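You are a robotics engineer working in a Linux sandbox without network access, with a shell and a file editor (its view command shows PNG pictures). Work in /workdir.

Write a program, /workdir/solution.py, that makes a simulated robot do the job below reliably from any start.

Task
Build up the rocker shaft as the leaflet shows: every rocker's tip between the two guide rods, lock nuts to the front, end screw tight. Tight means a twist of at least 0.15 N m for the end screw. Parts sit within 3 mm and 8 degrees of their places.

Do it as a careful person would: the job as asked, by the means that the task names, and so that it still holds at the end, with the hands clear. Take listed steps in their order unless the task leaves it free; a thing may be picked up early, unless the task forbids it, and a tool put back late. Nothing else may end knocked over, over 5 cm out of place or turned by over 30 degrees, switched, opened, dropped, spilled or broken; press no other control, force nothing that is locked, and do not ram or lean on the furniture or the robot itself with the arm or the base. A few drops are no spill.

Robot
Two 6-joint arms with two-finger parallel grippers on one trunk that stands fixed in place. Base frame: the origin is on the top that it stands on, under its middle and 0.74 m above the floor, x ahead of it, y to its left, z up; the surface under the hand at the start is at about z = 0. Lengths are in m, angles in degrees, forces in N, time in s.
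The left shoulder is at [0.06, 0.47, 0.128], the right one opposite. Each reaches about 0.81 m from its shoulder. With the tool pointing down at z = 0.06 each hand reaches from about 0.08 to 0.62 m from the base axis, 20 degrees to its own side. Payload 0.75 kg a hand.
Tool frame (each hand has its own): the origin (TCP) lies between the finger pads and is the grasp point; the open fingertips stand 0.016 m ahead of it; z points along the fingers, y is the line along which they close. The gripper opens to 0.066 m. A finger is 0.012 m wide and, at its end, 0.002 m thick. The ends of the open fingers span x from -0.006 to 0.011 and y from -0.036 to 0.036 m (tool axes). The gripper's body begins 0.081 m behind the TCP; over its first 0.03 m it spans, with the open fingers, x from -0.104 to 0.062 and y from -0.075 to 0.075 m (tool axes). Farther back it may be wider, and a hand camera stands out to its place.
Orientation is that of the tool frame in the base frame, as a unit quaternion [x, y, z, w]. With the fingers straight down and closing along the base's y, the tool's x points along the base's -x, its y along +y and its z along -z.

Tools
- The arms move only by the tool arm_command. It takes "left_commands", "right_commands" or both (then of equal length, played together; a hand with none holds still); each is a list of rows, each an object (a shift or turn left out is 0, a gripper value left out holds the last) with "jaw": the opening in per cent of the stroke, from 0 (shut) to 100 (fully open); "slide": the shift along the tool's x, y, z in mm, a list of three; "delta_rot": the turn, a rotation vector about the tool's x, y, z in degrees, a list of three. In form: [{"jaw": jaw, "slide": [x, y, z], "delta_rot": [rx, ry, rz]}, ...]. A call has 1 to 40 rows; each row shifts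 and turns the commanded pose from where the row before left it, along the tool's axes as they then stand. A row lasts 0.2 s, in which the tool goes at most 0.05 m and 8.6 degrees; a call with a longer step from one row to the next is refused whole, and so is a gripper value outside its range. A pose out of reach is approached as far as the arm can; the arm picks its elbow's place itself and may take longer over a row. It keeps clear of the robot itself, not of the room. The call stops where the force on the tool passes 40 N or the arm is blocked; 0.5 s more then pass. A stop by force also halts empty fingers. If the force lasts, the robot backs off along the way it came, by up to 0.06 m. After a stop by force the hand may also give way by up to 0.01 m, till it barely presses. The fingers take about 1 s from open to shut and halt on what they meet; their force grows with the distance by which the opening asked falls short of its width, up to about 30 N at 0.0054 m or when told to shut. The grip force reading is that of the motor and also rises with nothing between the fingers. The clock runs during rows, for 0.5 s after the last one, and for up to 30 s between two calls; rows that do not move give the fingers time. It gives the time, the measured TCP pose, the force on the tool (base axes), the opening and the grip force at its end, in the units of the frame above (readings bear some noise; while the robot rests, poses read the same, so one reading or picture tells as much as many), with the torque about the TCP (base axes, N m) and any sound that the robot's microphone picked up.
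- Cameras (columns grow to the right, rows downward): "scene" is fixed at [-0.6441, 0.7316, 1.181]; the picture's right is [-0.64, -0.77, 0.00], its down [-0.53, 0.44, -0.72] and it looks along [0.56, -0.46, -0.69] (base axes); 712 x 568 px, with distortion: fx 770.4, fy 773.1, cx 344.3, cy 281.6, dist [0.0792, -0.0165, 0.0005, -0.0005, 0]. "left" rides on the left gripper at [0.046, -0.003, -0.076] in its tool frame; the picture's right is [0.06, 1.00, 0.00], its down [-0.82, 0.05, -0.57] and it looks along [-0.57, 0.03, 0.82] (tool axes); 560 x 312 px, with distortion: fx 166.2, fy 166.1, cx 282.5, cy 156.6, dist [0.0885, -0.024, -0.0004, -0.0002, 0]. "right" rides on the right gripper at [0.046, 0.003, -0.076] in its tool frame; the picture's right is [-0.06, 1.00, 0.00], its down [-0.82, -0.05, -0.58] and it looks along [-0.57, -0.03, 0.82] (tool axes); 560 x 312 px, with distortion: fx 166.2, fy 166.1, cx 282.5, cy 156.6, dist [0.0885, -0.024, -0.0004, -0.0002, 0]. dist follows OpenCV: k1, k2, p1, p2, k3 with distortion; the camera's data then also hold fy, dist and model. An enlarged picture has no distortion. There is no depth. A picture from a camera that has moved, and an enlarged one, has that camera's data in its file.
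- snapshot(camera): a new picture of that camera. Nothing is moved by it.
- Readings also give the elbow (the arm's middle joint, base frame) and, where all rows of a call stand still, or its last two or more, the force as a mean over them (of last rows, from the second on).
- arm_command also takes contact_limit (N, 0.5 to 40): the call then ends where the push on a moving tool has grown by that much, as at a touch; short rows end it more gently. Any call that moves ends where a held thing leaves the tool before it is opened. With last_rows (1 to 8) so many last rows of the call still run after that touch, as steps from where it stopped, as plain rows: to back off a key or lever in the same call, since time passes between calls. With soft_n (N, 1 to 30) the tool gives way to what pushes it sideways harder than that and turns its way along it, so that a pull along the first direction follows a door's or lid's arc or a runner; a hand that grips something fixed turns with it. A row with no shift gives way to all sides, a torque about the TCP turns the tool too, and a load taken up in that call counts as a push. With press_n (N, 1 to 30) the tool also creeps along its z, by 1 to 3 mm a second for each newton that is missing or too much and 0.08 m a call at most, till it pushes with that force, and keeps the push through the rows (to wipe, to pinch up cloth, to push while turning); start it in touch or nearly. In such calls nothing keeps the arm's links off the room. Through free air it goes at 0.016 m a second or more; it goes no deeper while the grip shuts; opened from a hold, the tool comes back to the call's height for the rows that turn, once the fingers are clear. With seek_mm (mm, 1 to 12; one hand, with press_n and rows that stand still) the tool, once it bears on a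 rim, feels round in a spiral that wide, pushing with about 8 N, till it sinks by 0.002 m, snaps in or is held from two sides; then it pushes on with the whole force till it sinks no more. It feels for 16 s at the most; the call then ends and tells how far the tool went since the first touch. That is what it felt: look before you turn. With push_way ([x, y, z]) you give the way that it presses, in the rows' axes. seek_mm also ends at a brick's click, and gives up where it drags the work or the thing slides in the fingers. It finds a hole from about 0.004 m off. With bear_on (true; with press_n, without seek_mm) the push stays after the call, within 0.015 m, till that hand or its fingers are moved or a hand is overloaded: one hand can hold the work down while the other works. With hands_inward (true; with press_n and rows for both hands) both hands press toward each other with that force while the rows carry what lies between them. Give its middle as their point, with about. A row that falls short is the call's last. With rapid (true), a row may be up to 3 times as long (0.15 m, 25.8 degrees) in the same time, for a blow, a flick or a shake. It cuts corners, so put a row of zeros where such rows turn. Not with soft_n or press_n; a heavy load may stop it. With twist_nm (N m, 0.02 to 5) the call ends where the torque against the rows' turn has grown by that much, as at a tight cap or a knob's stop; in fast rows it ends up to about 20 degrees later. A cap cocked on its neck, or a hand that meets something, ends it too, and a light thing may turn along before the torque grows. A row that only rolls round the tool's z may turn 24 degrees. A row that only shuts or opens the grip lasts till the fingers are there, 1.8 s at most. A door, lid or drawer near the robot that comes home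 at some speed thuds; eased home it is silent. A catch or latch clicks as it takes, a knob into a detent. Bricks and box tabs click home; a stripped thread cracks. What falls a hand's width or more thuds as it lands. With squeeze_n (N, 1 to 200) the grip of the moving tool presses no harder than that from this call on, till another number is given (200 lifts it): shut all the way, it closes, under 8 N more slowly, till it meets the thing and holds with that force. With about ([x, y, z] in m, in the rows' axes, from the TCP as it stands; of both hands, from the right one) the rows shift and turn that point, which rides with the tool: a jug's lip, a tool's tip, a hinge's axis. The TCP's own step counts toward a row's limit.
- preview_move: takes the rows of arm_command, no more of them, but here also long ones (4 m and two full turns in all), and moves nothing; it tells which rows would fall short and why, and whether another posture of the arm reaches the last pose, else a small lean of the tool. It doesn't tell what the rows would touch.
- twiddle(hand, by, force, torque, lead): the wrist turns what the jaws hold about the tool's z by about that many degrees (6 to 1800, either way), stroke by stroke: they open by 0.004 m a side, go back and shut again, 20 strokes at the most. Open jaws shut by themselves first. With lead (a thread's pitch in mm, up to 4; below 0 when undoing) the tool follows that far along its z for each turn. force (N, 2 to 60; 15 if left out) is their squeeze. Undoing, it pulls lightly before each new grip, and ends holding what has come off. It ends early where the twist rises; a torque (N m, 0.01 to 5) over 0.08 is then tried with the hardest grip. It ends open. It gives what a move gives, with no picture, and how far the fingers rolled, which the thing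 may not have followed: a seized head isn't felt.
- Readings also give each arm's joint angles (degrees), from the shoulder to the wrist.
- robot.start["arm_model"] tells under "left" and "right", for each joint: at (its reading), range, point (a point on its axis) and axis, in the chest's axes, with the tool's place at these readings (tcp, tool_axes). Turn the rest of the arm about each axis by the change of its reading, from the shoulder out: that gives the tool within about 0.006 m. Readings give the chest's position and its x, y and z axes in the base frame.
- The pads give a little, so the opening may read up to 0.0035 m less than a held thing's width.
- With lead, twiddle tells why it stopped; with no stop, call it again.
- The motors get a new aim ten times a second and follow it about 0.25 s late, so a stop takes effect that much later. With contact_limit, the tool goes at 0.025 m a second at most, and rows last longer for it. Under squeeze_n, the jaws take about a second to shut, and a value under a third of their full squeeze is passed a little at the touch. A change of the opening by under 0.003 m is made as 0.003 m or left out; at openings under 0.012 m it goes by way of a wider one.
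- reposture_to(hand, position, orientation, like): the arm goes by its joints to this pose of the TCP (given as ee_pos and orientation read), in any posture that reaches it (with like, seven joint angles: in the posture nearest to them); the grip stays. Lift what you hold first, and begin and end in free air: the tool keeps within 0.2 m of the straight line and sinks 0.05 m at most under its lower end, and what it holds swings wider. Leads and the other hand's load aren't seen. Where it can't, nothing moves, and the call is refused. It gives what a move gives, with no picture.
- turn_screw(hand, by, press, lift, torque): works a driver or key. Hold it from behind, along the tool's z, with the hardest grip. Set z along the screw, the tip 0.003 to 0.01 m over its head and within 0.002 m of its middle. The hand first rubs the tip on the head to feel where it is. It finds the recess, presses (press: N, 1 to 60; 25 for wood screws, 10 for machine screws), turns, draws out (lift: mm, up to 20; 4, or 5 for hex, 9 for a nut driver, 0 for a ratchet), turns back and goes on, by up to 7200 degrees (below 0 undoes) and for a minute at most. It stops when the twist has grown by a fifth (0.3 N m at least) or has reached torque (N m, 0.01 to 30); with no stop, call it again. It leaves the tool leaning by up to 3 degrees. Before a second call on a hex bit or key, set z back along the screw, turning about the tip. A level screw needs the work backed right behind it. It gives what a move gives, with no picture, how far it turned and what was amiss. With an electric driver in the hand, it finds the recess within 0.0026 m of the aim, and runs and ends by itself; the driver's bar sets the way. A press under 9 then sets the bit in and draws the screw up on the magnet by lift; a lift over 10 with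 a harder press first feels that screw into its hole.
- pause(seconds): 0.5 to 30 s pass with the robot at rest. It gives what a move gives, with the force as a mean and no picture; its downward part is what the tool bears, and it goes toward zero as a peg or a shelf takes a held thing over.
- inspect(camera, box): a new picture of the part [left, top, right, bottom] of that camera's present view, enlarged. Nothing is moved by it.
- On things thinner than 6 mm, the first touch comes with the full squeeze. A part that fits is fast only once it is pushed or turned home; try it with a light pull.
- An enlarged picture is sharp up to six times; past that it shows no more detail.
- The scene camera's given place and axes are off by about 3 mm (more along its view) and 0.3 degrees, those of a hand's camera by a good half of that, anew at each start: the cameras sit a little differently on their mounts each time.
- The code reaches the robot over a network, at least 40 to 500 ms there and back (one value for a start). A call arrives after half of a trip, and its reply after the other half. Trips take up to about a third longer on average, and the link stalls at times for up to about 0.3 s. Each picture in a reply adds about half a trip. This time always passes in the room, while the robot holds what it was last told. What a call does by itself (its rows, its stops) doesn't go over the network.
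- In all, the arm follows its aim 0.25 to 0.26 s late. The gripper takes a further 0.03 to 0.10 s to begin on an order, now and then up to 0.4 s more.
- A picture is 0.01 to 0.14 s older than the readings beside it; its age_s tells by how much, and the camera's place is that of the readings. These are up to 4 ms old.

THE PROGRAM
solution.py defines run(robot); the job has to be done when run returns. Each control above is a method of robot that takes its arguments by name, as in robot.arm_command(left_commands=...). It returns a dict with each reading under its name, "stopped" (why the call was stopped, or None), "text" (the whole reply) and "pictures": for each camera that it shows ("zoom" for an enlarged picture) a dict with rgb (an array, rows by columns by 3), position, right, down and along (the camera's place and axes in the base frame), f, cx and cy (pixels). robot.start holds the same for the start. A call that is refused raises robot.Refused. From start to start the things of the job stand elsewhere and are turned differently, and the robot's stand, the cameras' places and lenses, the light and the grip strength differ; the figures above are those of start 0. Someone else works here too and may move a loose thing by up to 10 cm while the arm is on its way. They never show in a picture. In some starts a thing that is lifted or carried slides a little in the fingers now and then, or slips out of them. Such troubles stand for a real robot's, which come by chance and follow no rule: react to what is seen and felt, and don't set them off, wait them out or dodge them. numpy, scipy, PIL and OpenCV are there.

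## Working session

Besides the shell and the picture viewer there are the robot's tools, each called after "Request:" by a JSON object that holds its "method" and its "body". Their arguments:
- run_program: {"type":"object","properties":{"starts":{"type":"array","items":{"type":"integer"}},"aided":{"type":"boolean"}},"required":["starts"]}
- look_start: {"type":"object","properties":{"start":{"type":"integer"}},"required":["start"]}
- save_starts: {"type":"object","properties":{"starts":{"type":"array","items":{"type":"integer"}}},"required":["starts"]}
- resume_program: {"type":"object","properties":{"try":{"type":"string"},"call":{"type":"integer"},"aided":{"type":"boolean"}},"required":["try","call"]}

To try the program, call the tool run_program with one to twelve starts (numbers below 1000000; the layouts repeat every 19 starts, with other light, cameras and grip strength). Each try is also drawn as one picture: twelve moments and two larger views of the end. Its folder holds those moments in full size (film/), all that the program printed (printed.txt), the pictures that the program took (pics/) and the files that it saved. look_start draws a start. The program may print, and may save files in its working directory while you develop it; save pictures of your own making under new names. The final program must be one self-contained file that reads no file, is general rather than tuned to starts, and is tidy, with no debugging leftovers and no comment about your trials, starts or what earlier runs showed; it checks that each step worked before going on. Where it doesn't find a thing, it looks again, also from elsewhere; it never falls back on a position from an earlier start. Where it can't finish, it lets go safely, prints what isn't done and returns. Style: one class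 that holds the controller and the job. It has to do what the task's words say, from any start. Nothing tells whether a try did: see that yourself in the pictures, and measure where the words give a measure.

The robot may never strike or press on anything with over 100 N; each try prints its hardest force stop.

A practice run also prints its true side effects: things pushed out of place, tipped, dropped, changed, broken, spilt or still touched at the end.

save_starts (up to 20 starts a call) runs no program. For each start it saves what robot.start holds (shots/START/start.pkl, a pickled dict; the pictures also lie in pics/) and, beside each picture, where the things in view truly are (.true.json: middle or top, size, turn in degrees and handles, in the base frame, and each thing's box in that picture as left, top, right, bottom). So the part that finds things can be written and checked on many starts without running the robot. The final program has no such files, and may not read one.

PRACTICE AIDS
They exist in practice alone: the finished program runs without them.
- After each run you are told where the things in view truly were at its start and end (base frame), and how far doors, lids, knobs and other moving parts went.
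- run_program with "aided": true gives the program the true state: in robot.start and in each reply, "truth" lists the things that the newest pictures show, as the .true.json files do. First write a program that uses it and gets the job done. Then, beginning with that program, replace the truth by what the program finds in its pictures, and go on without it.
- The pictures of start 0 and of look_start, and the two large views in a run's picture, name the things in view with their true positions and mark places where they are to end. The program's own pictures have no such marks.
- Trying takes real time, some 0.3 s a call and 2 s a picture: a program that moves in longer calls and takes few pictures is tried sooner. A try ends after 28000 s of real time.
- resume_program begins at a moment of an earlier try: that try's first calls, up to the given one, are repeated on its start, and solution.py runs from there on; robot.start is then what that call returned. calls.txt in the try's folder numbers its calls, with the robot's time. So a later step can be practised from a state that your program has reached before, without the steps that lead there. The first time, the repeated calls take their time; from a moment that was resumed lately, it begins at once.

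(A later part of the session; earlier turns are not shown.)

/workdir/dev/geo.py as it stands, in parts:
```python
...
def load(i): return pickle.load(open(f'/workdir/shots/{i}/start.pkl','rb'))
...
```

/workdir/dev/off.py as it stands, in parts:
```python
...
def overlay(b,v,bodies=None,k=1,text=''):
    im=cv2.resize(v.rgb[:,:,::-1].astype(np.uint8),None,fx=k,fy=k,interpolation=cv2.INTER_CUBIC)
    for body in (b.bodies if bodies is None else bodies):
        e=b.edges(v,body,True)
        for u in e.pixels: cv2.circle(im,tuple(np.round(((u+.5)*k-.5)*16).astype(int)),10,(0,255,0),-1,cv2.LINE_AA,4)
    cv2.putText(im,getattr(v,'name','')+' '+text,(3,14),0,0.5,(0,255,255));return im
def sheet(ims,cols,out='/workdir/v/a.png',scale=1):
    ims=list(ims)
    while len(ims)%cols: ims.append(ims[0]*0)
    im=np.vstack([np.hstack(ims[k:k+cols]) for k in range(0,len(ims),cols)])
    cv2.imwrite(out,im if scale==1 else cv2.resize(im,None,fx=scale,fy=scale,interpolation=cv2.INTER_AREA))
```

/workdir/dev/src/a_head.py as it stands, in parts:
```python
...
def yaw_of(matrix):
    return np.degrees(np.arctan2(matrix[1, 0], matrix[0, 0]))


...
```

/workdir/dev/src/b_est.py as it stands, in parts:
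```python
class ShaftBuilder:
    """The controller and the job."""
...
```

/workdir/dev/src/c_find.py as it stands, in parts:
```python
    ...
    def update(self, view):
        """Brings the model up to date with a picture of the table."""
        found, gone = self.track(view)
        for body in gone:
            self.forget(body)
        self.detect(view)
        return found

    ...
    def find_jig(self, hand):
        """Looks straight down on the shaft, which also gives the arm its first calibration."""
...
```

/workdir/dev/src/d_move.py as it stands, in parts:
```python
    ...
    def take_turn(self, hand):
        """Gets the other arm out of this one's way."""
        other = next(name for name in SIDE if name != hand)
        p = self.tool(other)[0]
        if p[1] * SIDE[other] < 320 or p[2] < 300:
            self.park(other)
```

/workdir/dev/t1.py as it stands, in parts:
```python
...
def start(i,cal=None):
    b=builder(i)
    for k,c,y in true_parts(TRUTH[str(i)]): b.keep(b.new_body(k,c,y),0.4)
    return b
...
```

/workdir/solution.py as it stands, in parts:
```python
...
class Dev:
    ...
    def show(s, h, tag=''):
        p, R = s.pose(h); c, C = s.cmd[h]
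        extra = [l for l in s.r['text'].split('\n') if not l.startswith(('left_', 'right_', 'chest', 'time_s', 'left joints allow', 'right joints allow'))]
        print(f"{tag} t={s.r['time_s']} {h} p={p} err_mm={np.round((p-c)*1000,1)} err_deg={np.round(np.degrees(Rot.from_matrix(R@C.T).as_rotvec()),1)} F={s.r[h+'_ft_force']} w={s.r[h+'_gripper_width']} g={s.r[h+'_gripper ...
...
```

```bash
cd /workdir; cat dev/src/c_find.py; cat dev/off.py; cat dev/t4.py
```

```text
    # Finding things.

    def track(self, view, bodies=None):
        """Finds known bodies again and corrects the model; gives those found and those gone."""
        camera_twists, tool_twists = self.twists(self.camera, view), self.twists(self.tool, view)
        matched, gone, steady = [], [], []
        for body in self.loose() + [self.jig] if bodies is None else bodies:
            edges = self.edges(view, body)
            if body.kind == 'jig':
                steady += [body] * (len(edges.points) > 30)
                continue
            if edges.share < 0.6 or len(edges.points) < 12:
                continue
            motion = self.relative_twists(view, body, camera_twists, tool_twists)
            shift = motion[:3] + np.cross(motion[3:].T, edges.points.mean(0)).T
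            sigma = np.sqrt(np.linalg.eigvalsh(shift @ self.covariance @ shift.T)[-1])
            angles = (0,) if body.kind in ROUND else (0, -4, 4, -8, 8)
            score, pixels = self.match(view, edges, min(7 + 3 * sigma, 20) / edges.pixel, angles)
            if score < PLAIN_MATCH:
                gone.append(body)
                continue
            if body.hand is None and np.abs(pixels - edges.pixels).max() * edges.pixel > 2.5 + 3 * sigma:
                self.doubt(body, ON_TABLE)
            matched.append((body, edges, pixels))
        found = [body for body, _, _ in matched]
        if found or steady:
            self.fit(view, found + steady, matched)
        return found, gone

    def round_spots(self, view):
        """Pixels with a rim or a ring of a part's size round them, on the table."""
        corners = self.on_level(view, view.size * [[0, 0], [1, 0], [0, 1], [1, 1]], 14)[:, :2]
        low, high = np.maximum(corners.min(0), TABLE[0]), np.minimum(corners.max(0), TABLE[1])
        if (high - low < 40).any():
            return []
        x, y = np.meshgrid(np.arange(low[0], high[0]), np.arange(low[1], high[1]))
        pixels = self.project(view, np.dstack([x, y, np.full(x.shape, 14.)]))
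        field = edge_field(sample(view.smooth, pixels), 1)
        cells = np.dstack([x, y]) - low
        score = np.max([np.mean([edge_strength(field, cells + radius * normal, normal)
                                 for normal in circle(1, corners=16)], 0) for radius in (9.7, 13.5)], 0)
        score *= ((pixels > 8) & (pixels < view.size - 8)).all(2)
        peaks = (score == cv2.dilate(score, np.ones((21, 21)))) & (score > 0.5)
        return pixels[peaks][np.argsort(-score[peaks])[:20]]

    def kinds_by_colour(self, view, pixel):
        """What the part round this pixel can be, by the colour of its top."""
        def ring(radius):
            return sample(view.rgb, self.project(view, level(circle(radius), 0) + self.on_level(view, pixel, 14)))

        table = np.median(np.r_[ring(32), ring(42)], 0)
        light, red, yellow = colour_of(np.median(ring(11.8), 0), table)
        if red > 0.3 and red > yellow + 0.15:
            return ['exhaust']
        if yellow > 0.33:
            return ['intake'] if np.mean(colour_of(ring(24), table)[2] > 0.3) > 0.06 else ['collar']
        if light < -0.3:
            return ['sleeve']
        return ['pedestal', 'cap'] if red + yellow > 0.07 else []

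    def best_pose(self, view, kind, pixel):
        """The best match for a part of this kind with the middle of its top near the pixel."""
        best = Record(score=0.)
        place = self.on_level(view, pixel, SHAPES[kind].height) * [1, 1, 0]
        for yaw in (0,) if kind in ROUND else range(0, 360, 12):
            body = self.new_body(kind, place, yaw)
            edges = self.edges(view, body, spacing=max(4, view.focal / np.linalg.norm(place - self.camera(view.hand, view.q)[0]) * 3))
            if edges.share > 0.65:
                score, pixels = self.match(view, edges, 6 / edges.pixel, (0,) if kind in ROUND else (-4, 0, 4))
                if score > best.score:
                    best = Record(score=score, body=body, edges=edges, pixels=pixels)
        return best

    def detect(self, view):
        """Takes the parts that are new in this picture into the model."""
        for pixel in self.round_spots(view):
            spot = self.on_level(view, pixel, 14)
            if not self.visible(view, spot[None] + 8 * UP)[0] or self.distance(spot[None], self.bodies)[0] < 7:
                continue
            options = [self.best_pose(view, kind, pixel) for kind in self.kinds_by_colour(view, pixel)]
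            best = max(options, key=lambda option: option.score, default=Record(score=0.))
            if best.score > SURE_MATCH:
                self.keep(best.body)
                self.fit(view, [best.body], [(best.body, best.edges, best.pixels)])

    def update(self, view):
        """Brings the model up to date with a picture of the table."""
        found, gone = self.track(view)
        for body in gone:
            self.forget(body)
        self.detect(view)
        return found

    def find_shaft_top(self, view):
        """A stand-in for the jig with its shaft's top where the picture has it, or None."""
        jig = self.new_body('jig', self.on_level(view, view.size / 2, SHAFT_TOP) * [1, 1, 0])
        eye, _ = self.camera(view.hand, view.q)
        pixel = (eye[2] - SHAFT_TOP) / view.focal
        normals = np.r_[circle(1), circle(1, corners=16)]
        rings = Record(pixels=view.size / 2 + np.r_[circle(9), circle(4, corners=16)] / pixel, normals=normals, pixel=pixel)
        score, pixels = self.match(view, rings, view.size[0] / 2, scales=np.geomspace(0.84, 1.2, 7))
        jig.p = self.on_level(view, pixels.mean(0), SHAFT_TOP) * [1, 1, 0]
        return jig if score > SURE_MATCH else None

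    def fit_jig(self, view, stand_in):
        """Matches the jig's head and its foot apart, since the camera's tilt is not known yet."""
        def match_head(yaw):
            stand_in.R = turn(2, yaw)
            head = self.edges(view, stand_in, heights=(215, 300))
            return *self.match(view, head, 4 / head.pixel, (-4, 0, 4), (0.88, 0.94, 1, 1.06, 1.13)), head, yaw

        known, self.bodies = self.bodies, []
        _, head_pixels, head, yaw = max(map(match_head, range(0, 360, 12)), key=lambda result: result[0])
        stand_in.R = turn(2, yaw)
        foot = self.edges(view, stand_in, heights=(-1, 15))
        _, foot_pixels = self.match(view, foot, 45 / foot.pixel, range(-6, 7, 2), (0.94, 0.97, 1, 1.03, 1.06))
        self.bodies = known
        memory, jig = self.remember(), self.jig or stand_in
        if jig is stand_in:
            self.keep(jig, 30)
        self.fit(view, [jig], [(jig, head, head_pixels), (jig, foot, foot_pixels)], reach=6)
        if self.agreement(view, jig) > 0.6:
            self.jig = jig
            return True
        self.go_back_to(memory)
        self.forget(stand_in)
        return False

    def find_jig(self, hand):
        """Looks straight down on the shaft, which also gives the arm its first calibration."""
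        spots = [(x, y, 0) for y in (15, -60, 90) for x in (220, 160, 285)]
        for spot in ([self.jig.p] * 2 if self.jig else []) + spots:
            for radius in (240, 135):
                q = self.pose_above(hand, np.array(spot, float) + 420 * UP)
                if q is None:
                    break
                self.travel(hand, q)
                view = self.look_at(hand, np.array(spot, float), radius)
                stand_in = self.find_shaft_top(view)
                if stand_in is None:
                    break
                spot = stand_in.p
            else:
                if self.fit_jig(view, stand_in):
                    return
        raise self.Failed('the jig was not found')

    def pose_above(self, hand, eye):
        """Joint readings with the camera at the eye, looking down between the fingers."""
        for swing, lean in sorted(product(range(0, 50, 5), (33, 28, 38)), key=lambda way: way[0] + abs(way[1] - 33)):
            R = leaning(-SIDE[hand] * (90 + swing), lean)
            q = self.reach(hand, eye - R @ self.arms[hand].mount[0], R, 1)
            if q is not None:
                return q
        return None

    def colour_maps(self, view):
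        """The colours of a wide picture against the table's, and where the fingers leave it free."""
        x, y = np.meshgrid(np.arange(0, view.size[0], 3.), np.arange(0, view.size[1], 3.))
        pixels = np.dstack([x, y])
        points = self.on_level(view, pixels, 0)
        free = ~self.behind_fingers(view, points.reshape(-1, 3), 3).reshape(x.shape) & (y < 0.6 * view.size[1])
        rgb = sample(view.rgb, pixels)
        on_table = free & (np.abs(points[..., :2] - [200, 0]) < [250, 350]).all(2)
        return *colour_of(rgb, np.median(rgb[on_table], 0)), free, points

    def fit_to_masks(self, kind, views, masks, place):
        """The pose in which a body covers the most of what the masks reward."""
        cameras = [self.camera(view.hand, view.q) for view in views]

        def cover(pose):
            corners = SHAPES[kind].solids[0].corners @ turn(2, pose[2]).T + [pose[0], pose[1], 0]
            total = 0.
            for view, mask, (eye, axes) in zip(views, masks, cameras):
                local = (corners - eye) @ axes
                pixels = (view.centre + view.focal * local[:, :2] / np.maximum(local[:, 2:], 10)) / 3
                outline = cv2.convexHull(np.round(pixels * 16).astype(np.int32))
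                total += mask[cv2.fillConvexPoly(np.zeros(mask.shape, np.uint8), outline, 1, shift=4) > 0].sum()
            return total

        def climb(pose):
            score = cover(pose)
            for step in (32, 16, 8, 4, 2, 1):
                while True:
                    moves = [pose + step * np.array(move) * [1, 1, 0.3] for move in product((-1, 0, 1), repeat=3)]
                    scores = [cover(move) for move in moves]
                    if max(scores) <= score:
                        break
                    score, pose = max(scores), moves[int(np.argmax(scores))]
            return score, pose

        _, pose = max((climb(np.r_[place[:2], yaw]) for yaw in range(0, 360, 45)), key=lambda result: result[0])
        return self.new_body(kind, (pose[0], pose[1], 0), pose[2])

    def find_furnishings(self, views):
        """Finds the leaflet's stand and the block with the screw and the key, in wide pictures."""
        paper, wood, handle = [], [], []
        for view in views:
            light, red, yellow, free, points = self.colour_maps(view)
            near = free & ((points[..., :2] > TABLE[0]) & (points[..., :2] < TABLE[1])).all(2)
            bare = np.abs(red) + np.abs(yellow) < 0.1
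            white = (light > 0.25) & (red + yellow > 0.1) & (yellow < 0.3)
            paper.append((free * (white - 2. * (bare & near)), near & white, points))
            brown = (light > 0) & (red > 0.15) & (red < 0.5) & (yellow > 0.25) & (yellow < 0.6)
            wood.append((near * (1. * brown - bare), near & brown, points))
            green = near & (red < -0.3)
            eye = self.camera(view.hand, view.q)[0]
            handle.extend(points[green] + (eye - points[green]) * 84 / eye[2])
        for kind, maps, width in (('leaflet', paper, 7), ('block', wood, 5)):
            blobs = [points[cv2.erode(mask.astype(np.uint8), np.ones((width, width))) > 0] for _, mask, points in maps]
            blob = max(blobs, key=len)
            if len(blob):
                body = self.fit_to_masks(kind, views, [reward for reward, _, _ in maps], np.median(blob, 0))
                if kind == 'block' and handle and (np.median(handle, 0) - body.p) @ body.R[:, 1] < 0:
                    body.R = body.R @ turn(2, 180)
                self.bodies = [other for other in self.bodies if other.kind != kind] + [body]

    def missing(self):
        wanted = ORDER[len(self.stack):]
        return [kind for kind in set(wanted) if len(self.loose(kind)) < wanted.count(kind)]

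    def survey(self, x=220.):
        """Both hands look the table over from high up, each from its own side."""
        wide = []
        for hand in SIDE:
            for y in (80, 220, 360):
                q = self.reach(hand, np.array([x, SIDE[hand] * y, 330]), leaning(-SIDE[hand] * 90, 22))
                if q is None:
                    continue
                self.travel(hand, q, STROKE)
                for box in TILES:
                    self.update(self.photograph(hand, box))
                wide.append(self.photograph(hand, (0, 0, 560, 312)))
        self.find_furnishings(wide)

# offline helpers
import sys,glob,pickle,json,time
import numpy as np,cv2
np.set_printoptions(suppress=True,linewidth=200,precision=2)
src=''.join(open(f).read() for f in sorted(glob.glob('/workdir/dev/src/*.py')))
exec(compile(src,'sol','exec'))
TRUTH=json.load(open('/workdir/dev/truth.json'))
KIND={'thrust collar':'collar','exhaust rocker':'exhaust','intake rocker':'intake','shaft pedestal':'pedestal','spacer sleeve':'sleeve','shaft end cap':'cap','end screw':'screw'}
def true_parts(ts):
    out=[]
    for t in ts:
        k=KIND.get(t['name'])
        if k in(None,'screw'): continue
        off={'exhaust':(6,-1),'intake':(6,-1),'pedestal':(0,6)}.get(k,(0,0));c=np.array(t['centre'])*1000-turn(2,t['yaw'])@[*off,0];c[2]=0
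        out.append((k,c,t['yaw']))
    return out
def builder(i):
    return ShaftBuilder(Record(start=pickle.load(open(f'/workdir/shots/{i}/start.pkl','rb'))))
def oldview(b,run,name,hand):
    d=pickle.load(open(f'/workdir/runs/{run}/{name}.pkl','rb'));p=d['cam'];p['rgb']=cv2.imread(f'/workdir/runs/{run}/{name}.png')[:,:,::-1]
    if 'dist' in p:
        K=np.array([[p['f'],0,p['cx']],[0,p['fy'],p['cy']],[0,0,1]]);K2=K.copy();K2[1,1]=p['f'];p['rgb']=cv2.undistort(p['rgb'].copy(),K,p['dist'],None,K2)
    b.reply=d['r'];v=b.new_view(hand,p);v.name=name;return v
def overlay(b,v,bodies=None,k=1,text=''):
    im=cv2.resize(v.rgb[:,:,::-1].astype(np.uint8),None,fx=k,fy=k,interpolation=cv2.INTER_CUBIC)
    for body in (b.bodies if bodies is None else bodies):
        e=b.edges(v,body,True)
        for u in e.pixels: cv2.circle(im,tuple(np.round(((u+.5)*k-.5)*16).astype(int)),10,(0,255,0),-1,cv2.LINE_AA,4)
    cv2.putText(im,getattr(v,'name','')+' '+text,(3,14),0,0.5,(0,255,255));return im
def sheet(ims,cols,out='/workdir/v/a.png',scale=1):
    ims=list(ims)
    while len(ims)%cols: ims.append(ims[0]*0)
    im=np.vstack([np.hstack(ims[k:k+cols]) for k in range(0,len(ims),cols)])
    cv2.imwrite(out,im if scale==1 else cv2.resize(im,None,fx=scale,fy=scale,interpolation=cv2.INTER_AREA))
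from off import *
ims=[]
for i in (7,0,13,11):
    b=builder(i);t=time.time();run=f'010_start{i}'
    for h in SIDE:
        v=oldview(b,run,h[0]+'j',h);si=b.find_shaft_top(v)
        ok=si is not None and b.fit_jig(v,si);print(i,h,si and si.p,ok,b.jig and (b.jig.p,round(yaw_of(b.jig.R),1),b.agreement(v,b.jig)))
    if b.jig is None: continue
    W=[]
    for h in SIDE:
        for k in '210':
            for c in 'cab': b.update(oldview(b,run,h[0]+k+c,h))
            W.append(oldview(b,run,h[0]+k+'w',h))
    t1=time.time();b.find_furnishings(W);print('time',t1-t,time.time()-t1,'missing',b.missing())
    TP=true_parts(TRUTH[str(i)])
    print([(x.kind[:3],)+min((round(float(np.linalg.norm(c-x.p)),1),k[:3],0 if k in ROUND else int(wrap(yaw_of(x.R)-y))) for k,c,y in TP) for x in b.loose()])
    print([(x.kind,x.p,int(yaw_of(x.R))) for x in b.bodies if x.kind in('block','leaflet','jig')],[(t['centre'],t['yaw']) for t in TRUTH[str(i)] if t['name'] in('end screw','hex key')])
    ims+=[overlay(b,W[k]) for k in(1,2,4)]
sheet(ims,3)
```

```bash
cd /workdir; cat dev/lib.py; cat dev/p1.py; python3 -c "
import json
T=json.load(open('dev/truth.json'))
for t in T['7']: print(t)
"; ls runs runs/010_start7 | head -100
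```

```text
import numpy as np, cv2, pickle, time
from scipy.spatial.transform import Rotation as Rot
np.set_printoptions(suppress=True, linewidth=200, precision=4)

def down(yaw=0., tilt=0., side=0.):
    """yaw 0: camera toward the robot; the hand's forward direction (-x tool) is at angle yaw; tilt leans the fingers forward"""
    return (Rot.from_euler('z', yaw, degrees=True) * Rot.from_euler('x', side, degrees=True) * Rot.from_euler('y', 180 - tilt, degrees=True)).as_matrix()

class Dev:
    def __init__(s, robot):
        s.robot = robot; s.r = robot.start; s.log = []; s.n = 0
        s.cmd = {h: s.pose(h) for h in ('left', 'right')}
    def pose(s, h):
        return np.array(s.r[h + '_ee_pos']), Rot.from_quat(s.r[h + '_orientation']).as_matrix()
    def rows(s, a, b, step=0.03, ang=6., jaw=None):
        (p, R), (q, S) = a, b
        w = Rot.from_matrix(R.T @ S).as_rotvec()
        n = max(1, int(np.ceil(max(np.linalg.norm(q - p) / step, np.degrees(np.linalg.norm(w)) / ang))))
        out = []
        for i in range(n):
            Ri = R @ Rot.from_rotvec(w * i / n).as_matrix()
            row = {'slide': (Ri.T @ (q - p) / n * 1000).tolist(), 'delta_rot': np.degrees(w / n).tolist()}
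            if jaw is not None: row['jaw'] = jaw
            out.append(row)
        return out
    def show(s, h, tag=''):
        p, R = s.pose(h); c, C = s.cmd[h]
        extra = [l for l in s.r['text'].split('\n') if not l.startswith(('left_', 'right_', 'chest', 'time_s', 'left joints allow', 'right joints allow'))]
        print(f"{tag} t={s.r['time_s']} {h} p={p} err_mm={np.round((p-c)*1000,1)} err_deg={np.round(np.degrees(Rot.from_matrix(R@C.T).as_rotvec()),1)} F={s.r[h+'_ft_force']} w={s.r[h+'_gripper_width']} g={s.r[h+'_gripper_force']} q={s.r[h+'_joint angles']}", s.r['stopped'] or '', ' | '.join(extra))
    def go(s, h, p, R=None, step=0.03, ang=6., jaw=None, hold=0, quiet=False, **kw):
        R = s.cmd[h][1] if R is None else R
        p = np.array(p, float)
        rows = s.rows(s.cmd[h], (p, R), step, ang, jaw) + [{}] * hold
        for k in range(0, len(rows), 40):
            s.r = s.robot.arm_command(**{h + '_commands': rows[k:k + 40]}, **kw)
        s.cmd[h] = (p, R)
        if not quiet: s.show(h, 'go')
        return s.r
    def rel(s, h, d, **kw):
        return s.go(h, s.cmd[h][0] + np.array(d), **kw)
    def jaw(s, h, j, **kw):
        s.r = s.robot.arm_command(**{h + '_commands': [{'jaw': j}]}, **kw); s.show(h, 'jaw')
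    def pic(s, cam, name, box=None):
        r = s.robot.snapshot(camera=cam) if box is None else s.robot.inspect(camera=cam, box=[int(b) for b in box])
        p = r['pictures'][cam if box is None else 'zoom']
        cv2.imwrite(name + '.png', p['rgb'][:, :, ::-1])
        pickle.dump({'cam': {k: v for k, v in p.items() if k != 'rgb'}, 'r': {k: v for k, v in s.r.items() if k != 'pictures'}, 'truth': r.get('truth')}, open(name + '.pkl', 'wb'))
        return p
    def look(s, h, X, name, half=47):
        """zoom on a point, by the read pose"""
        p0 = s.robot.start['pictures'][h]
        R0 = Rot.from_quat(s.robot.start[h + '_orientation']).as_matrix(); t0 = np.array(s.robot.start[h + '_ee_pos'])
        p, R = s.pose(h)
        if h != 'scene':
            X = R0 @ (R.T @ (np.array(X) - p)) + t0
        v = np.array([p0['right'], p0['down'], p0['along']]) @ (X - p0['position'])
        uv = cv2.projectPoints(v[None], np.zeros(3), np.zeros(3), np.array([[p0['f'], 0, p0['cx']], [0, p0['fy'], p0['cy']], [0, 0, 1]]), p0['dist'])[0].ravel()
        hy = half * 312 / 560
        u = np.clip(uv[0], half, 560 - half); w = np.clip(uv[1], hy, 312 - hy)
        return s.pic(h, name, [u - half, w - hy, u + half, w + hy])

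def fk(model, q, chest=np.array([0, 0, 0.128])):
    p = np.array(model['tcp']); R = np.array(model['tool_axes']).T
    for i in range(6, -1, -1):
        if i == 2: continue
        a = np.array(model['axis'][i]); o = np.array(model['point'][i])
        T = Rot.from_rotvec(a / np.linalg.norm(a) * np.radians(q[i] - model['at'][i])).as_matrix()
        p = o + T @ (p - o); R = T @ R
    return p + chest, Rot.from_matrix(R).as_matrix()

L1, L2, L3, OFF = np.hypot(0.3, 0.06), 0.3, 0.19974, np.degrees(np.arctan2(0.06, 0.3))
R0 = np.array([[0, 0, 1.], [0, 1, 0], [-1, 0, 0]])
LO = np.array([-60, -104, 2, -175, -105, -175.]); HI = np.array([76.3, 70, 178, 175, 126, 175.])
def rx(a): a = np.radians(a); c, s = np.cos(a), np.sin(a); return np.array([[1, 0, 0], [0, c, -s], [0, s, c]])
def ry(a): a = np.radians(a); c, s = np.cos(a), np.sin(a); return np.array([[c, 0, s], [0, 1, 0], [-s, 0, c]])
def rz(a): a = np.radians(a); c, s = np.cos(a), np.sin(a); return np.array([[c, -s, 0], [s, c, 0], [0, 0, 1]])
SG = {'left': -1, 'right': 1}
def FK(h, q):
    s = SG[h]; A = rz(s * q[0]); p = np.array([0.06, -0.47 * s, 0.128])
    p = p + A @ ry(q[1] + OFF) @ [0, 0, L1]
    B = A @ ry(q[1] + q[2] - 90); p = p + B @ [L2, 0, 0]
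    C = B @ rx(s * q[3]) @ ry(q[4]) @ rx(s * q[5])
    return p + C @ [L3, 0, 0], C @ R0
def IK(h, p, R, near=None):
    s = SG[h]; w = p - R[:, 2] * L3 - [0.06, -0.47 * s, 0.128]
    q1 = s * np.degrees(np.arctan2(w[1], w[0])); r = np.hypot(w[0], w[1]); D = np.hypot(r, w[2])
    if D > L1 + L2: return None
    a = np.degrees(np.arccos((L1**2 + D**2 - L2**2) / (2 * L1 * D))); b = np.degrees(np.arccos((L1**2 + L2**2 - D**2) / (2 * L1 * L2)))
    q2 = np.degrees(np.arctan2(r, w[2])) - a - OFF; q3 = 180 - b + OFF
    M = (rz(s * q1) @ ry(q2 + q3 - 90)).T @ R @ R0.T
    q5 = np.degrees(np.arccos(np.clip(M[0, 0], -1, 1)))
    q4 = np.degrees(np.arctan2(M[1, 0], -M[2, 0])); q6 = np.degrees(np.arctan2(M[0, 1], M[0, 2]))
    return np.array([q1, q2, q3, s * q4, q5, s * q6])
def top(heading, lean):
    """fingers point down and toward heading; lean>0: camera on the upper side"""
    return rz(heading + 180) @ ry(180 + lean)
def goq(d, h, q, jaw=None, rate=7., hold=1, quiet=False):
    q0 = IK(h, *d.cmd[h]); n = max(1, int(np.ceil(np.max(np.abs(q - q0) / [3, 3, 4, 5, 5, 6]) * 7 / rate)))
    rows = []; a = d.cmd[h]
    for k in range(1, n + 1):
        b = FK(h, q0 + (q - q0) * k / n); rows += d.rows(a, b, 0.048, 8.4, jaw); a = b
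    rows += [{}] * hold
    for k in range(0, len(rows), 40): d.r = d.robot.arm_command(**{h + '_commands': rows[k:k + 40]})
    d.cmd[h] = a
    if not quiet: d.show(h, 'goq')
def gop(d, h, p, R, **kw):
    q = IK(h, np.array(p, float), R)
    assert q is not None and (q > LO).all() and (q < HI).all(), (p, q)
    goq(d, h, q, **kw)
def run(robot):
    d = Dev(robot)
    park = {'left': ([0.24, 0.36, 0.33], top(-90, 22)), 'right': ([0.24, -0.36, 0.33], top(90, 22))}
    gop(d, 'right', *park['right'], quiet=True)
    for h in ('left', 'right'):
        s = -SG[h]
        for k, y in enumerate((0.36, 0.22, 0.08)):
            gop(d, h, [0.22, s * y, 0.33], top(-90 * s, 22), quiet=True)
            d.pic(h, f'{h[0]}{k}w', [0, 0, 560, 312])
            d.pic(h, f'{h[0]}{k}a', [110, 5, 300, 111]); d.pic(h, f'{h[0]}{k}b', [265, 5, 455, 111]); d.pic(h, f'{h[0]}{k}c', [188, 100, 378, 206])
        gop(d, h, [0.22, s * 0.01, 0.33], top(-90 * s, 33), quiet=True)
        d.pic(h, f'{h[0]}j', [188, 100, 378, 206])
        gop(d, h, *park[h], quiet=True)
    if abs(robot.start['left_ee_pos'][1] - 0.1751) < 0.001:
        gop(d, 'right', [0.3, -0.2, 0.2], top(90, 30), quiet=True)
        for j in (100, 70, 45, 20, 0):
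            d.jaw('right', j); d.pic('right', f'f{j}', [0, 0, 560, 312]); d.pic('right', f'fz{j}', [213, 90, 353, 168])
    d.pic('scene', 'scene')
    print('\n' * 1500)
{'name': 'thrust collar', 'centre': [0.097, -0.033, 0.005], 'size': [0.028, 0.028, 0.01], 'yaw': -120.0, 'tilt': 0, 'foot_top_z': [0.0, 0.01]}
{'name': 'exhaust rocker', 'centre': [0.124, 0.127, 0.008], 'size': [0.078, 0.034, 0.016], 'yaw': -63.0, 'tilt': 0, 'foot_top_z': [0.0, 0.016]}
{'name': 'shaft pedestal', 'centre': [0.143, -0.201, 0.01], 'size': [0.038, 0.042, 0.02], 'yaw': -114.0, 'tilt': 0, 'foot_top_z': [0.0, 0.02]}
{'name': 'intake rocker', 'centre': [0.2, 0.155, 0.008], 'size': [0.078, 0.034, 0.016], 'yaw': -93.0, 'tilt': 0, 'foot_top_z': [0.0, 0.016]}
{'name': 'spacer sleeve', 'centre': [0.088, -0.121, 0.01], 'size': [0.026, 0.026, 0.02], 'yaw': -106.0, 'tilt': 0, 'foot_top_z': [0.0, 0.02]}
{'name': 'intake rocker', 'centre': [0.267, 0.147, 0.008], 'size': [0.078, 0.034, 0.016], 'yaw': -75.0, 'tilt': 0, 'foot_top_z': [0.0, 0.016]}
{'name': 'shaft pedestal', 'centre': [0.264, -0.183, 0.01], 'size': [0.038, 0.042, 0.02], 'yaw': -77.0, 'tilt': 0, 'foot_top_z': [0.0, 0.02], 'box': [435, -5, 473, 33]}
{'name': 'exhaust rocker', 'centre': [0.211, 0.269, 0.008], 'size': [0.078, 0.034, 0.016], 'yaw': -80.0, 'tilt': 0, 'foot_top_z': [0.0, 0.016]}
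{'name': 'spacer sleeve', 'centre': [0.167, -0.272, 0.01], 'size': [0.026, 0.026, 0.02], 'yaw': -98.0, 'tilt': 0, 'foot_top_z': [0.0, 0.02]}
{'name': 'exhaust rocker', 'centre': [0.334, 0.253, 0.008], 'size': [0.078, 0.034, 0.016], 'yaw': -87.0, 'tilt': 0, 'foot_top_z': [0.0, 0.016]}
{'name': 'shaft pedestal', 'centre': [0.431, -0.16, 0.01], 'size': [0.038, 0.042, 0.02], 'yaw': -104.0, 'tilt': 0, 'foot_top_z': [0.0, 0.02], 'box': [408, 97, 437, 120]}
{'name': 'intake rocker', 'centre': [0.342, 0.09, 0.008], 'size': [0.078, 0.034, 0.016], 'yaw': -79.0, 'tilt': 0, 'foot_top_z': [0.0, 0.016], 'box': [549, 38, 591, 70]}
{'name': 'thrust collar', 'centre': [0.368, -0.086, 0.005], 'size': [0.028, 0.028, 0.01], 'yaw': -73.0, 'tilt': 0, 'foot_top_z': [0.0, 0.01], 'box': [465, 66, 487, 82]}
{'name': 'shaft end cap', 'centre': [0.415, -0.227, 0.006], 'size': [0.028, 0.028, 0.011], 'yaw': -56.0, 'tilt': 0, 'foot_top_z': [0.0, 0.011], 'box': [386, 96, 401, 110]}
{'name': 'end screw', 'centre': [0.257, -0.327, 0.031], 'size': [0.013, 0.013, 0.026], 'yaw': -95.0, 'tilt': 0, 'foot_top_z': [0.018, 0.044], 'box': [368, 13, 379, 24]}
{'name': 'hex key', 'centre': [0.327, -0.332, 0.048], 'size': [0.064, 0.016, 0.084], 'yaw': -95.0, 'tilt': 0, 'foot_top_z': [0.006, 0.09], 'box': [347, 65, 390, 80]}
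runs:
002_start7
003_start7
004_start7
005_start7
006_start7
007_start7
008_start7
009_start7
010_start0
010_start11
010_start13
010_start7

runs/010_start7:
calls.txt
f0.pkl
f0.png
f100.pkl
f100.png
f20.pkl
f20.png
f45.pkl
f45.png
f70.pkl
f70.png
film
film.png
fz0.pkl
fz0.png
fz100.pkl
fz100.png
fz20.pkl
fz20.png
fz45.pkl
fz45.png
fz70.pkl
fz70.png
l0a.pkl
l0a.png
l0b.pkl
l0b.png
l0c.pkl
l0c.png
l0w.pkl
l0w.png
l1a.pkl
l1a.png
l1b.pkl
l1b.png
l1c.pkl
l1c.png
l1w.pkl
l1w.png
l2a.pkl
l2a.png
l2b.pkl
l2b.png
l2c.pkl
l2c.png
l2w.pkl
l2w.png
lj.pkl
lj.png
pics
printed.txt
r0a.pkl
r0a.png
r0b.pkl
r0b.png
r0c.pkl
r0c.png
r0w.pkl
r0w.png
r1a.pkl
r1a.png
r1b.pkl
r1b.png
r1c.pkl
r1c.png
r1w.pkl
r1w.png
r2a.pkl
r2a.png
r2b.pkl
r2b.png
r2c.pkl
r2c.png
r2w.pkl
r2w.png
rj.pkl
rj.png
scene.pkl
scene.png
solution.py
```

View /workdir/start0/pics/000_scene.png

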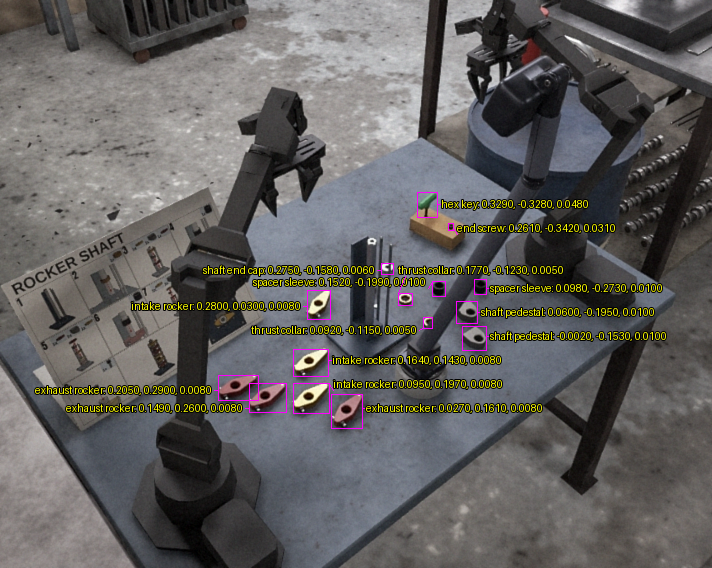

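```bash
cd /workdir; df -h . | tail -1; ls runs/010_start7/pics | head -5; head -12 runs/010_start7/calls.txt; tail -30 runs/010_start7/printed.txt | cut -c1-250
cat > dev/hook.py <<'EOF'


# ---- debug build only ----
import pickle, sys, time, traceback, zlib, base64
np.set_printoptions(suppress=True, linewidth=220, precision=2)


class Counter:
    def __init__(s, robot):
        s._robot = robot; s.start = robot.start; s.Refused = robot.Refused; s.n = 0; s.truth = robot.start.get('truth'); s.calls = []
    def __getattr__(s, name):
        def call(**kw):
            r = getattr(s._robot, name)(**kw); s.n += 1
            s.calls.append((s.n, name, kw, {k: v for k, v in r.items() if k != 'pictures'}))
            if r.get('truth'): s.truth = r['truth']
            extra = [l for l in r['text'].split('\n') if l.strip() and not l.startswith(('left_', 'right_', 'chest', 'time_s', 'left joints', 'right joints'))]
            if name not in ('inspect', 'snapshot') and (r.get('stopped') or extra) and s.loud: print(f'   [{s.n} {name}]', r.get('stopped') or '', ' | '.join(extra)[:400])
            return r
        return call
    loud = True


class Debug(ShaftBuilder):
    def __init__(s, robot):
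        super().__init__(Counter(robot)); s.shots = []; s.views = []; s.states = {}
    def log(s, *a):
        print(f"[{s.robot.n} t={s.reply['time_s']:.0f} v{len(s.views)}]", *a)
    def dump(s):
        d = {k: v for k, v in s.__dict__.items() if k not in ('robot', 'shots', 'views', 'states')}
        d['reply'] = {k: v for k, v in s.reply.items() if k != 'pictures'}
        class P(pickle.Pickler):
            def persistent_id(_, o):
                for k, f in SHAPES.items():
                    if o is f: return k
                if isinstance(o, np.ndarray) and o.ndim == 3 and o.dtype == np.uint8: return 'rgb'
        import io; f = io.BytesIO(); P(f).dump(d); return zlib.compress(f.getvalue())
    def load(s, blob):
        import io
        class U(pickle.Unpickler):
            def persistent_load(_, k): return np.zeros((312, 560, 3), np.uint8) if k == 'rgb' else SHAPES[k]
        s.__dict__.update(U(io.BytesIO(zlib.decompress(blob))).load())
    def mark(s, tag=''):
        s.states[s.robot.n] = s.dump(); s.log('MARK', tag)
    def new_view(s, hand, picture):
        f = sys._getframe(1); names = []
        while f and len(names) < 2:
            if f.f_code.co_name not in ('photograph', 'look_at', 'new_view'): names.append(f.f_code.co_name)
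            f = f.f_back
        s.shots.append(dict(n=s.robot.n, hand=hand, state=s.dump(), where='<'.join(names), truth=s.robot.truth,
                            picture={**picture, 'rgb': cv2.imencode('.png', picture['rgb'])[1]}))
        v = super().new_view(hand, picture); s.views.append(None); return v
    def scene(s, name, point, half=60):
        c = s.robot.start['pictures']['scene']; v = np.array([c['right'], c['down'], c['along']]) @ (np.array(point) / 1000 - c['position'])
        u = v[:2] / v[2] * c['f'] + [c['cx'], c['cy']]
        p = s.robot.inspect(camera='scene', box=[int(x) for x in (u[0] - half, u[1] - half * .8, u[0] + half, u[1] + half * .8)])['pictures']['zoom']
        cv2.imwrite(name + '.png', p['rgb'][:, :, ::-1])
    def save(s):
        s.states[s.robot.n] = s.dump()
        pickle.dump(dict(shots=s.shots, states=s.states, calls=s.robot.calls, start={k: v for k, v in s.robot.start.items() if k != 'pictures'}), open('rec.pkl', 'wb'))


def run(robot):
    b = Debug(robot)
    try:
        main(b)
    except Exception:
        traceback.print_exc(file=sys.stdout)
    b.save()
    print('\n' * 1500)
EOF
cat > dev/mk.sh <<'EOF'
#!/bin/bash
# mk.sh EXPERIMENT.py -> debug build ; mk.sh (no arg) -> final build
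cd /workdir
if [ -z "$1" ]; then cat dev/src/*.py > solution.py; else cat dev/src/*.py dev/hook.py "$@" > solution.py; fi
python3 -c "import ast;ast.parse(open('solution.py').read())" && echo built
EOF
chmod +x dev/mk.sh
cat > dev/e1.py <<'EOF'


def main(b):
    for hand in SIDE:
        b.take_turn(hand); b.log('turn', hand)
        b.find_jig(hand); b.log('jig', b.jig.p, yaw_of(b.jig.R), b.arms[hand].cal[:9])
    b.mark()
EOF
dev/mk.sh dev/e1.py
cat >> dev/off.py <<'EOF'
exec(compile(open('/workdir/dev/hook.py').read(),'hook','exec'))
class Rec:
    def __init__(s,run):
        d=glob.glob(f'/workdir/runs/{run}*') ; assert len(d)==1,d
        s.dir=d[0];s.__dict__.update(pickle.load(open(s.dir+'/rec.pkl','rb')))
    def at(s,blob):
        b=Debug.__new__(Debug);b.robot=Record(n=0,truth=None);b.shots=[];b.views=[];b.states={};b.load(blob);return b
    def view(s,k,b=None):
        sh=s.shots[k]
        if b is None: b=s.at(sh['state'])
        else: b.reply=s.at(sh['state']).reply
        p=dict(sh['picture']);p['rgb']=cv2.imdecode(p['rgb'],1)
        v=ShaftBuilder.new_view(b,sh['hand'],p);v.name=f"{k}:{sh['n']} {sh['where']}";return b,v
    def after(s,k):
        """view k with the state as it was at the next picture"""
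        b,v=s.view(k)
        b2=s.at(s.shots[k+1]['state'] if k+1<len(s.shots) else s.states[max(s.states)]);b2.reply=b.reply
        return b2,v
EOF
cat > dev/show.py <<'EOF'
# show.py RUN cols scale mode(raw|pre|post) idx...
from off import *
r=Rec(sys.argv[1]);cols=int(sys.argv[2]);sc=float(sys.argv[3]);mode=sys.argv[4]
idx=[]
for a in sys.argv[5:]:
    idx+=list(range(*map(int,a.split(':')))) if ':' in a else [int(a)]
ims=[]
for k in idx or range(len(r.shots)):
    if k>=len(r.shots): break
    b,v=(r.after if mode=='post' else r.view)(k)
    ims.append(overlay(b,v,[] if mode=='raw' else None,max(sc,1)))
sheet(ims,cols,scale=min(sc,1))
EOF
```

```text
/dev/vda        252G  1.6G   80G   2% /
000_left.json
000_left.png
000_right.json
000_right.png
000_scene.json
1 4.5 s arm_command
2 8.6 s arm_command
3 9.0 s inspect
4 9.5 s inspect
5 10.0 s inspect
6 10.5 s inspect
7 14.3 s arm_command
8 14.7 s inspect
9 15.2 s inspect
10 15.8 s inspect
11 16.3 s inspect
12 19.2 s arm_command






























built
```

Request:
{"method": "run_program", "body": {"starts": [7,11], "aided": true}}

```text
start 7: the program ran to its end; ended at 27 s after 9 calls; force stops 0; side effects: none; picture: runs/011_start7/film.png
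truly, at the start (base frame, m): thrust collar middle [0.097, -0.033, 0.005], turned -120.0 degrees; exhaust rocker middle [0.124, 0.127, 0.008], turned -63.0 degrees; shaft pedestal middle [0.143, -0.201, 0.01], turned -114.0 degrees; intake rocker middle [0.2, 0.155, 0.008], turned -93.0 degrees; spacer sleeve middle [0.088, -0.121, 0.01], turned -106.0 degrees; intake rocker middle [0.267, 0.147, 0.008], turned -75.0 degrees; shaft pedestal middle [0.264, -0.183, 0.01], turned -77.0 degrees; exhaust rocker middle [0.211, 0.269, 0.008], turned -80.0 degrees; spacer sleeve middle [0.167, -0.272, 0.01], turned -98.0 degrees; exhaust rocker middle [0.334, 0.253, 0.008], turned -87.0 degrees; shaft pedestal middle [0.431, -0.16, 0.01], turned -104.0 degrees; intake rocker middle [0.342, 0.09, 0.008], turned -79.0 degrees; thrust collar middle [0.368, -0.086, 0.005], turned -73.0 degrees; shaft end cap middle [0.415, -0.227, 0.006], turned -56.0 degrees; end screw middle [0.257, -0.327, 0.031], turned -95.0 degrees; hex key middle [0.327, -0.332, 0.048], turned -95.0 degrees
truly, at the end (base frame, m): thrust collar middle [0.097, -0.033, 0.005], turned -120.0 degrees; exhaust rocker middle [0.124, 0.127, 0.008], turned -63.0 degrees; shaft pedestal middle [0.143, -0.201, 0.01], turned -114.0 degrees; intake rocker middle [0.2, 0.155, 0.008], turned -93.0 degrees; spacer sleeve middle [0.088, -0.121, 0.01], turned -106.0 degrees; intake rocker middle [0.267, 0.147, 0.008], turned -75.0 degrees; shaft pedestal middle [0.264, -0.183, 0.01], turned -77.0 degrees; exhaust rocker middle [0.211, 0.269, 0.008], turned -80.0 degrees; spacer sleeve middle [0.167, -0.272, 0.01], turned -98.0 degrees; exhaust rocker middle [0.334, 0.253, 0.008], turned -87.0 degrees; shaft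 pedestal middle [0.431, -0.16, 0.01], turned -104.0 degrees; intake rocker middle [0.342, 0.09, 0.008], turned -79.0 degrees; thrust collar middle [0.368, -0.086, 0.005], turned -73.0 degrees; shaft end cap middle [0.415, -0.227, 0.006], turned -56.0 degrees; end screw middle [0.257, -0.327, 0.031], turned -95.0 degrees; leaflet middle [0.532, 0.383, 0.133], turned -91.0 degrees
[0 t=0 v0] turn left
[4 t=9 v2] jig [242.31   1.4   -0.  ] 0.4253959680921945 [-0.13 -0.47 -0.27  2.66  1.2   1.99  0.8  -0.05  5.38]
[5 t=17 v2] turn right
[9 t=26 v4] jig [252.01   2.64  -0.  ] 2.096448240713315 [ 0.43 -0.4  -0.27  0.47 -1.8  -0.43 -3.24 -0.2  -0.93]
[9 t=26 v4] MARK

start 11: the program ran to its end; ended at 26 s after 9 calls; force stops 0; side effects: none; picture: runs/011_start11/film.png
truly, at the start (base frame, m): thrust collar middle [0.068, -0.074, 0.005], turned -68.0 degrees; exhaust rocker middle [-0.02, 0.187, 0.008], turned -99.0 degrees; shaft pedestal middle [0.098, -0.15, 0.01], turned -68.0 degrees; intake rocker middle [0.048, 0.121, 0.008], turned -108.0 degrees; spacer sleeve middle [-0.002, -0.115, 0.01], turned -56.0 degrees; intake rocker middle [0.138, 0.205, 0.008], turned -85.0 degrees; shaft pedestal middle [0.265, -0.07, 0.01], turned -94.0 degrees; exhaust rocker middle [0.063, 0.273, 0.008], turned -55.0 degrees; spacer sleeve middle [0.235, -0.154, 0.01], turned -58.0 degrees; exhaust rocker middle [0.205, 0.357, 0.008], turned -62.0 degrees; shaft pedestal middle [0.334, -0.02, 0.01], turned -56.0 degrees; intake rocker middle [0.304, 0.07, 0.008], turned -127.0 degrees; thrust collar middle [0.184, -0.061, 0.005], turned -90.0 degrees; shaft end cap middle [0.342, -0.106, 0.006], turned -73.0 degrees; end screw middle [0.22,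 -0.283, 0.031], turned -79.0 degrees; leaflet middle [0.438, 0.43, 0.133], turned -89.0 degrees
truly, at the end (base frame, m): thrust collar middle [0.068, -0.074, 0.005], turned -68.0 degrees; exhaust rocker middle [-0.02, 0.187, 0.008], turned -99.0 degrees; shaft pedestal middle [0.098, -0.15, 0.01], turned -68.0 degrees; intake rocker middle [0.048, 0.121, 0.008], turned -108.0 degrees; spacer sleeve middle [-0.002, -0.115, 0.01], turned -56.0 degrees; intake rocker middle [0.138, 0.205, 0.008], turned -85.0 degrees; shaft pedestal middle [0.265, -0.07, 0.01], turned -94.0 degrees; exhaust rocker middle [0.063, 0.273, 0.008], turned -55.0 degrees; spacer sleeve middle [0.235, -0.154, 0.01], turned -58.0 degrees; exhaust rocker middle [0.205, 0.357, 0.008], turned -62.0 degrees; shaft pedestal middle [0.334, -0.02, 0.01], turned -56.0 degrees; intake rocker middle [0.304, 0.07, 0.008], turned -127.0 degrees; thrust collar middle [0.184, -0.061, 0.005], turned -90.0 degrees; shaft end cap middle [0.342, -0.106, 0.006], turned -73.0 degrees; end screw middle [0.22, -0.283, 0.031], turned -79.0 degrees; leaflet middle [0.438, 0.43, 0.133], turned -89.0 degrees
[0 t=0 v0] turn left
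[4 t=9 v2] jig [150.47  51.44   0.  ] 0.48936045885573964 [-0.1  -0.21 -0.18  2.75 -1.57  1.36  0.56  0.51 -0.52]
[5 t=16 v2] turn right
[9 t=26 v4] jig [155.8   45.39  -0.  ] 1.2944830431816166 [ 0.5   0.12 -0.06 -5.04  1.07 -2.22 -2.17  4.29  2.97]
[9 t=26 v4] MARK
```

```bash
cd /workdir
python3 dev/show.py 011_start7 2 1 post && cp v/a.png v/b.png && python3 dev/show.py 011_start11 2 1 post && python3 -c "
import cv2,numpy as np
cv2.imwrite('v/a.png',np.vstack([cv2.imread('v/b.png'),cv2.imread('v/a.png')]))"
```

```text
(no output)
```

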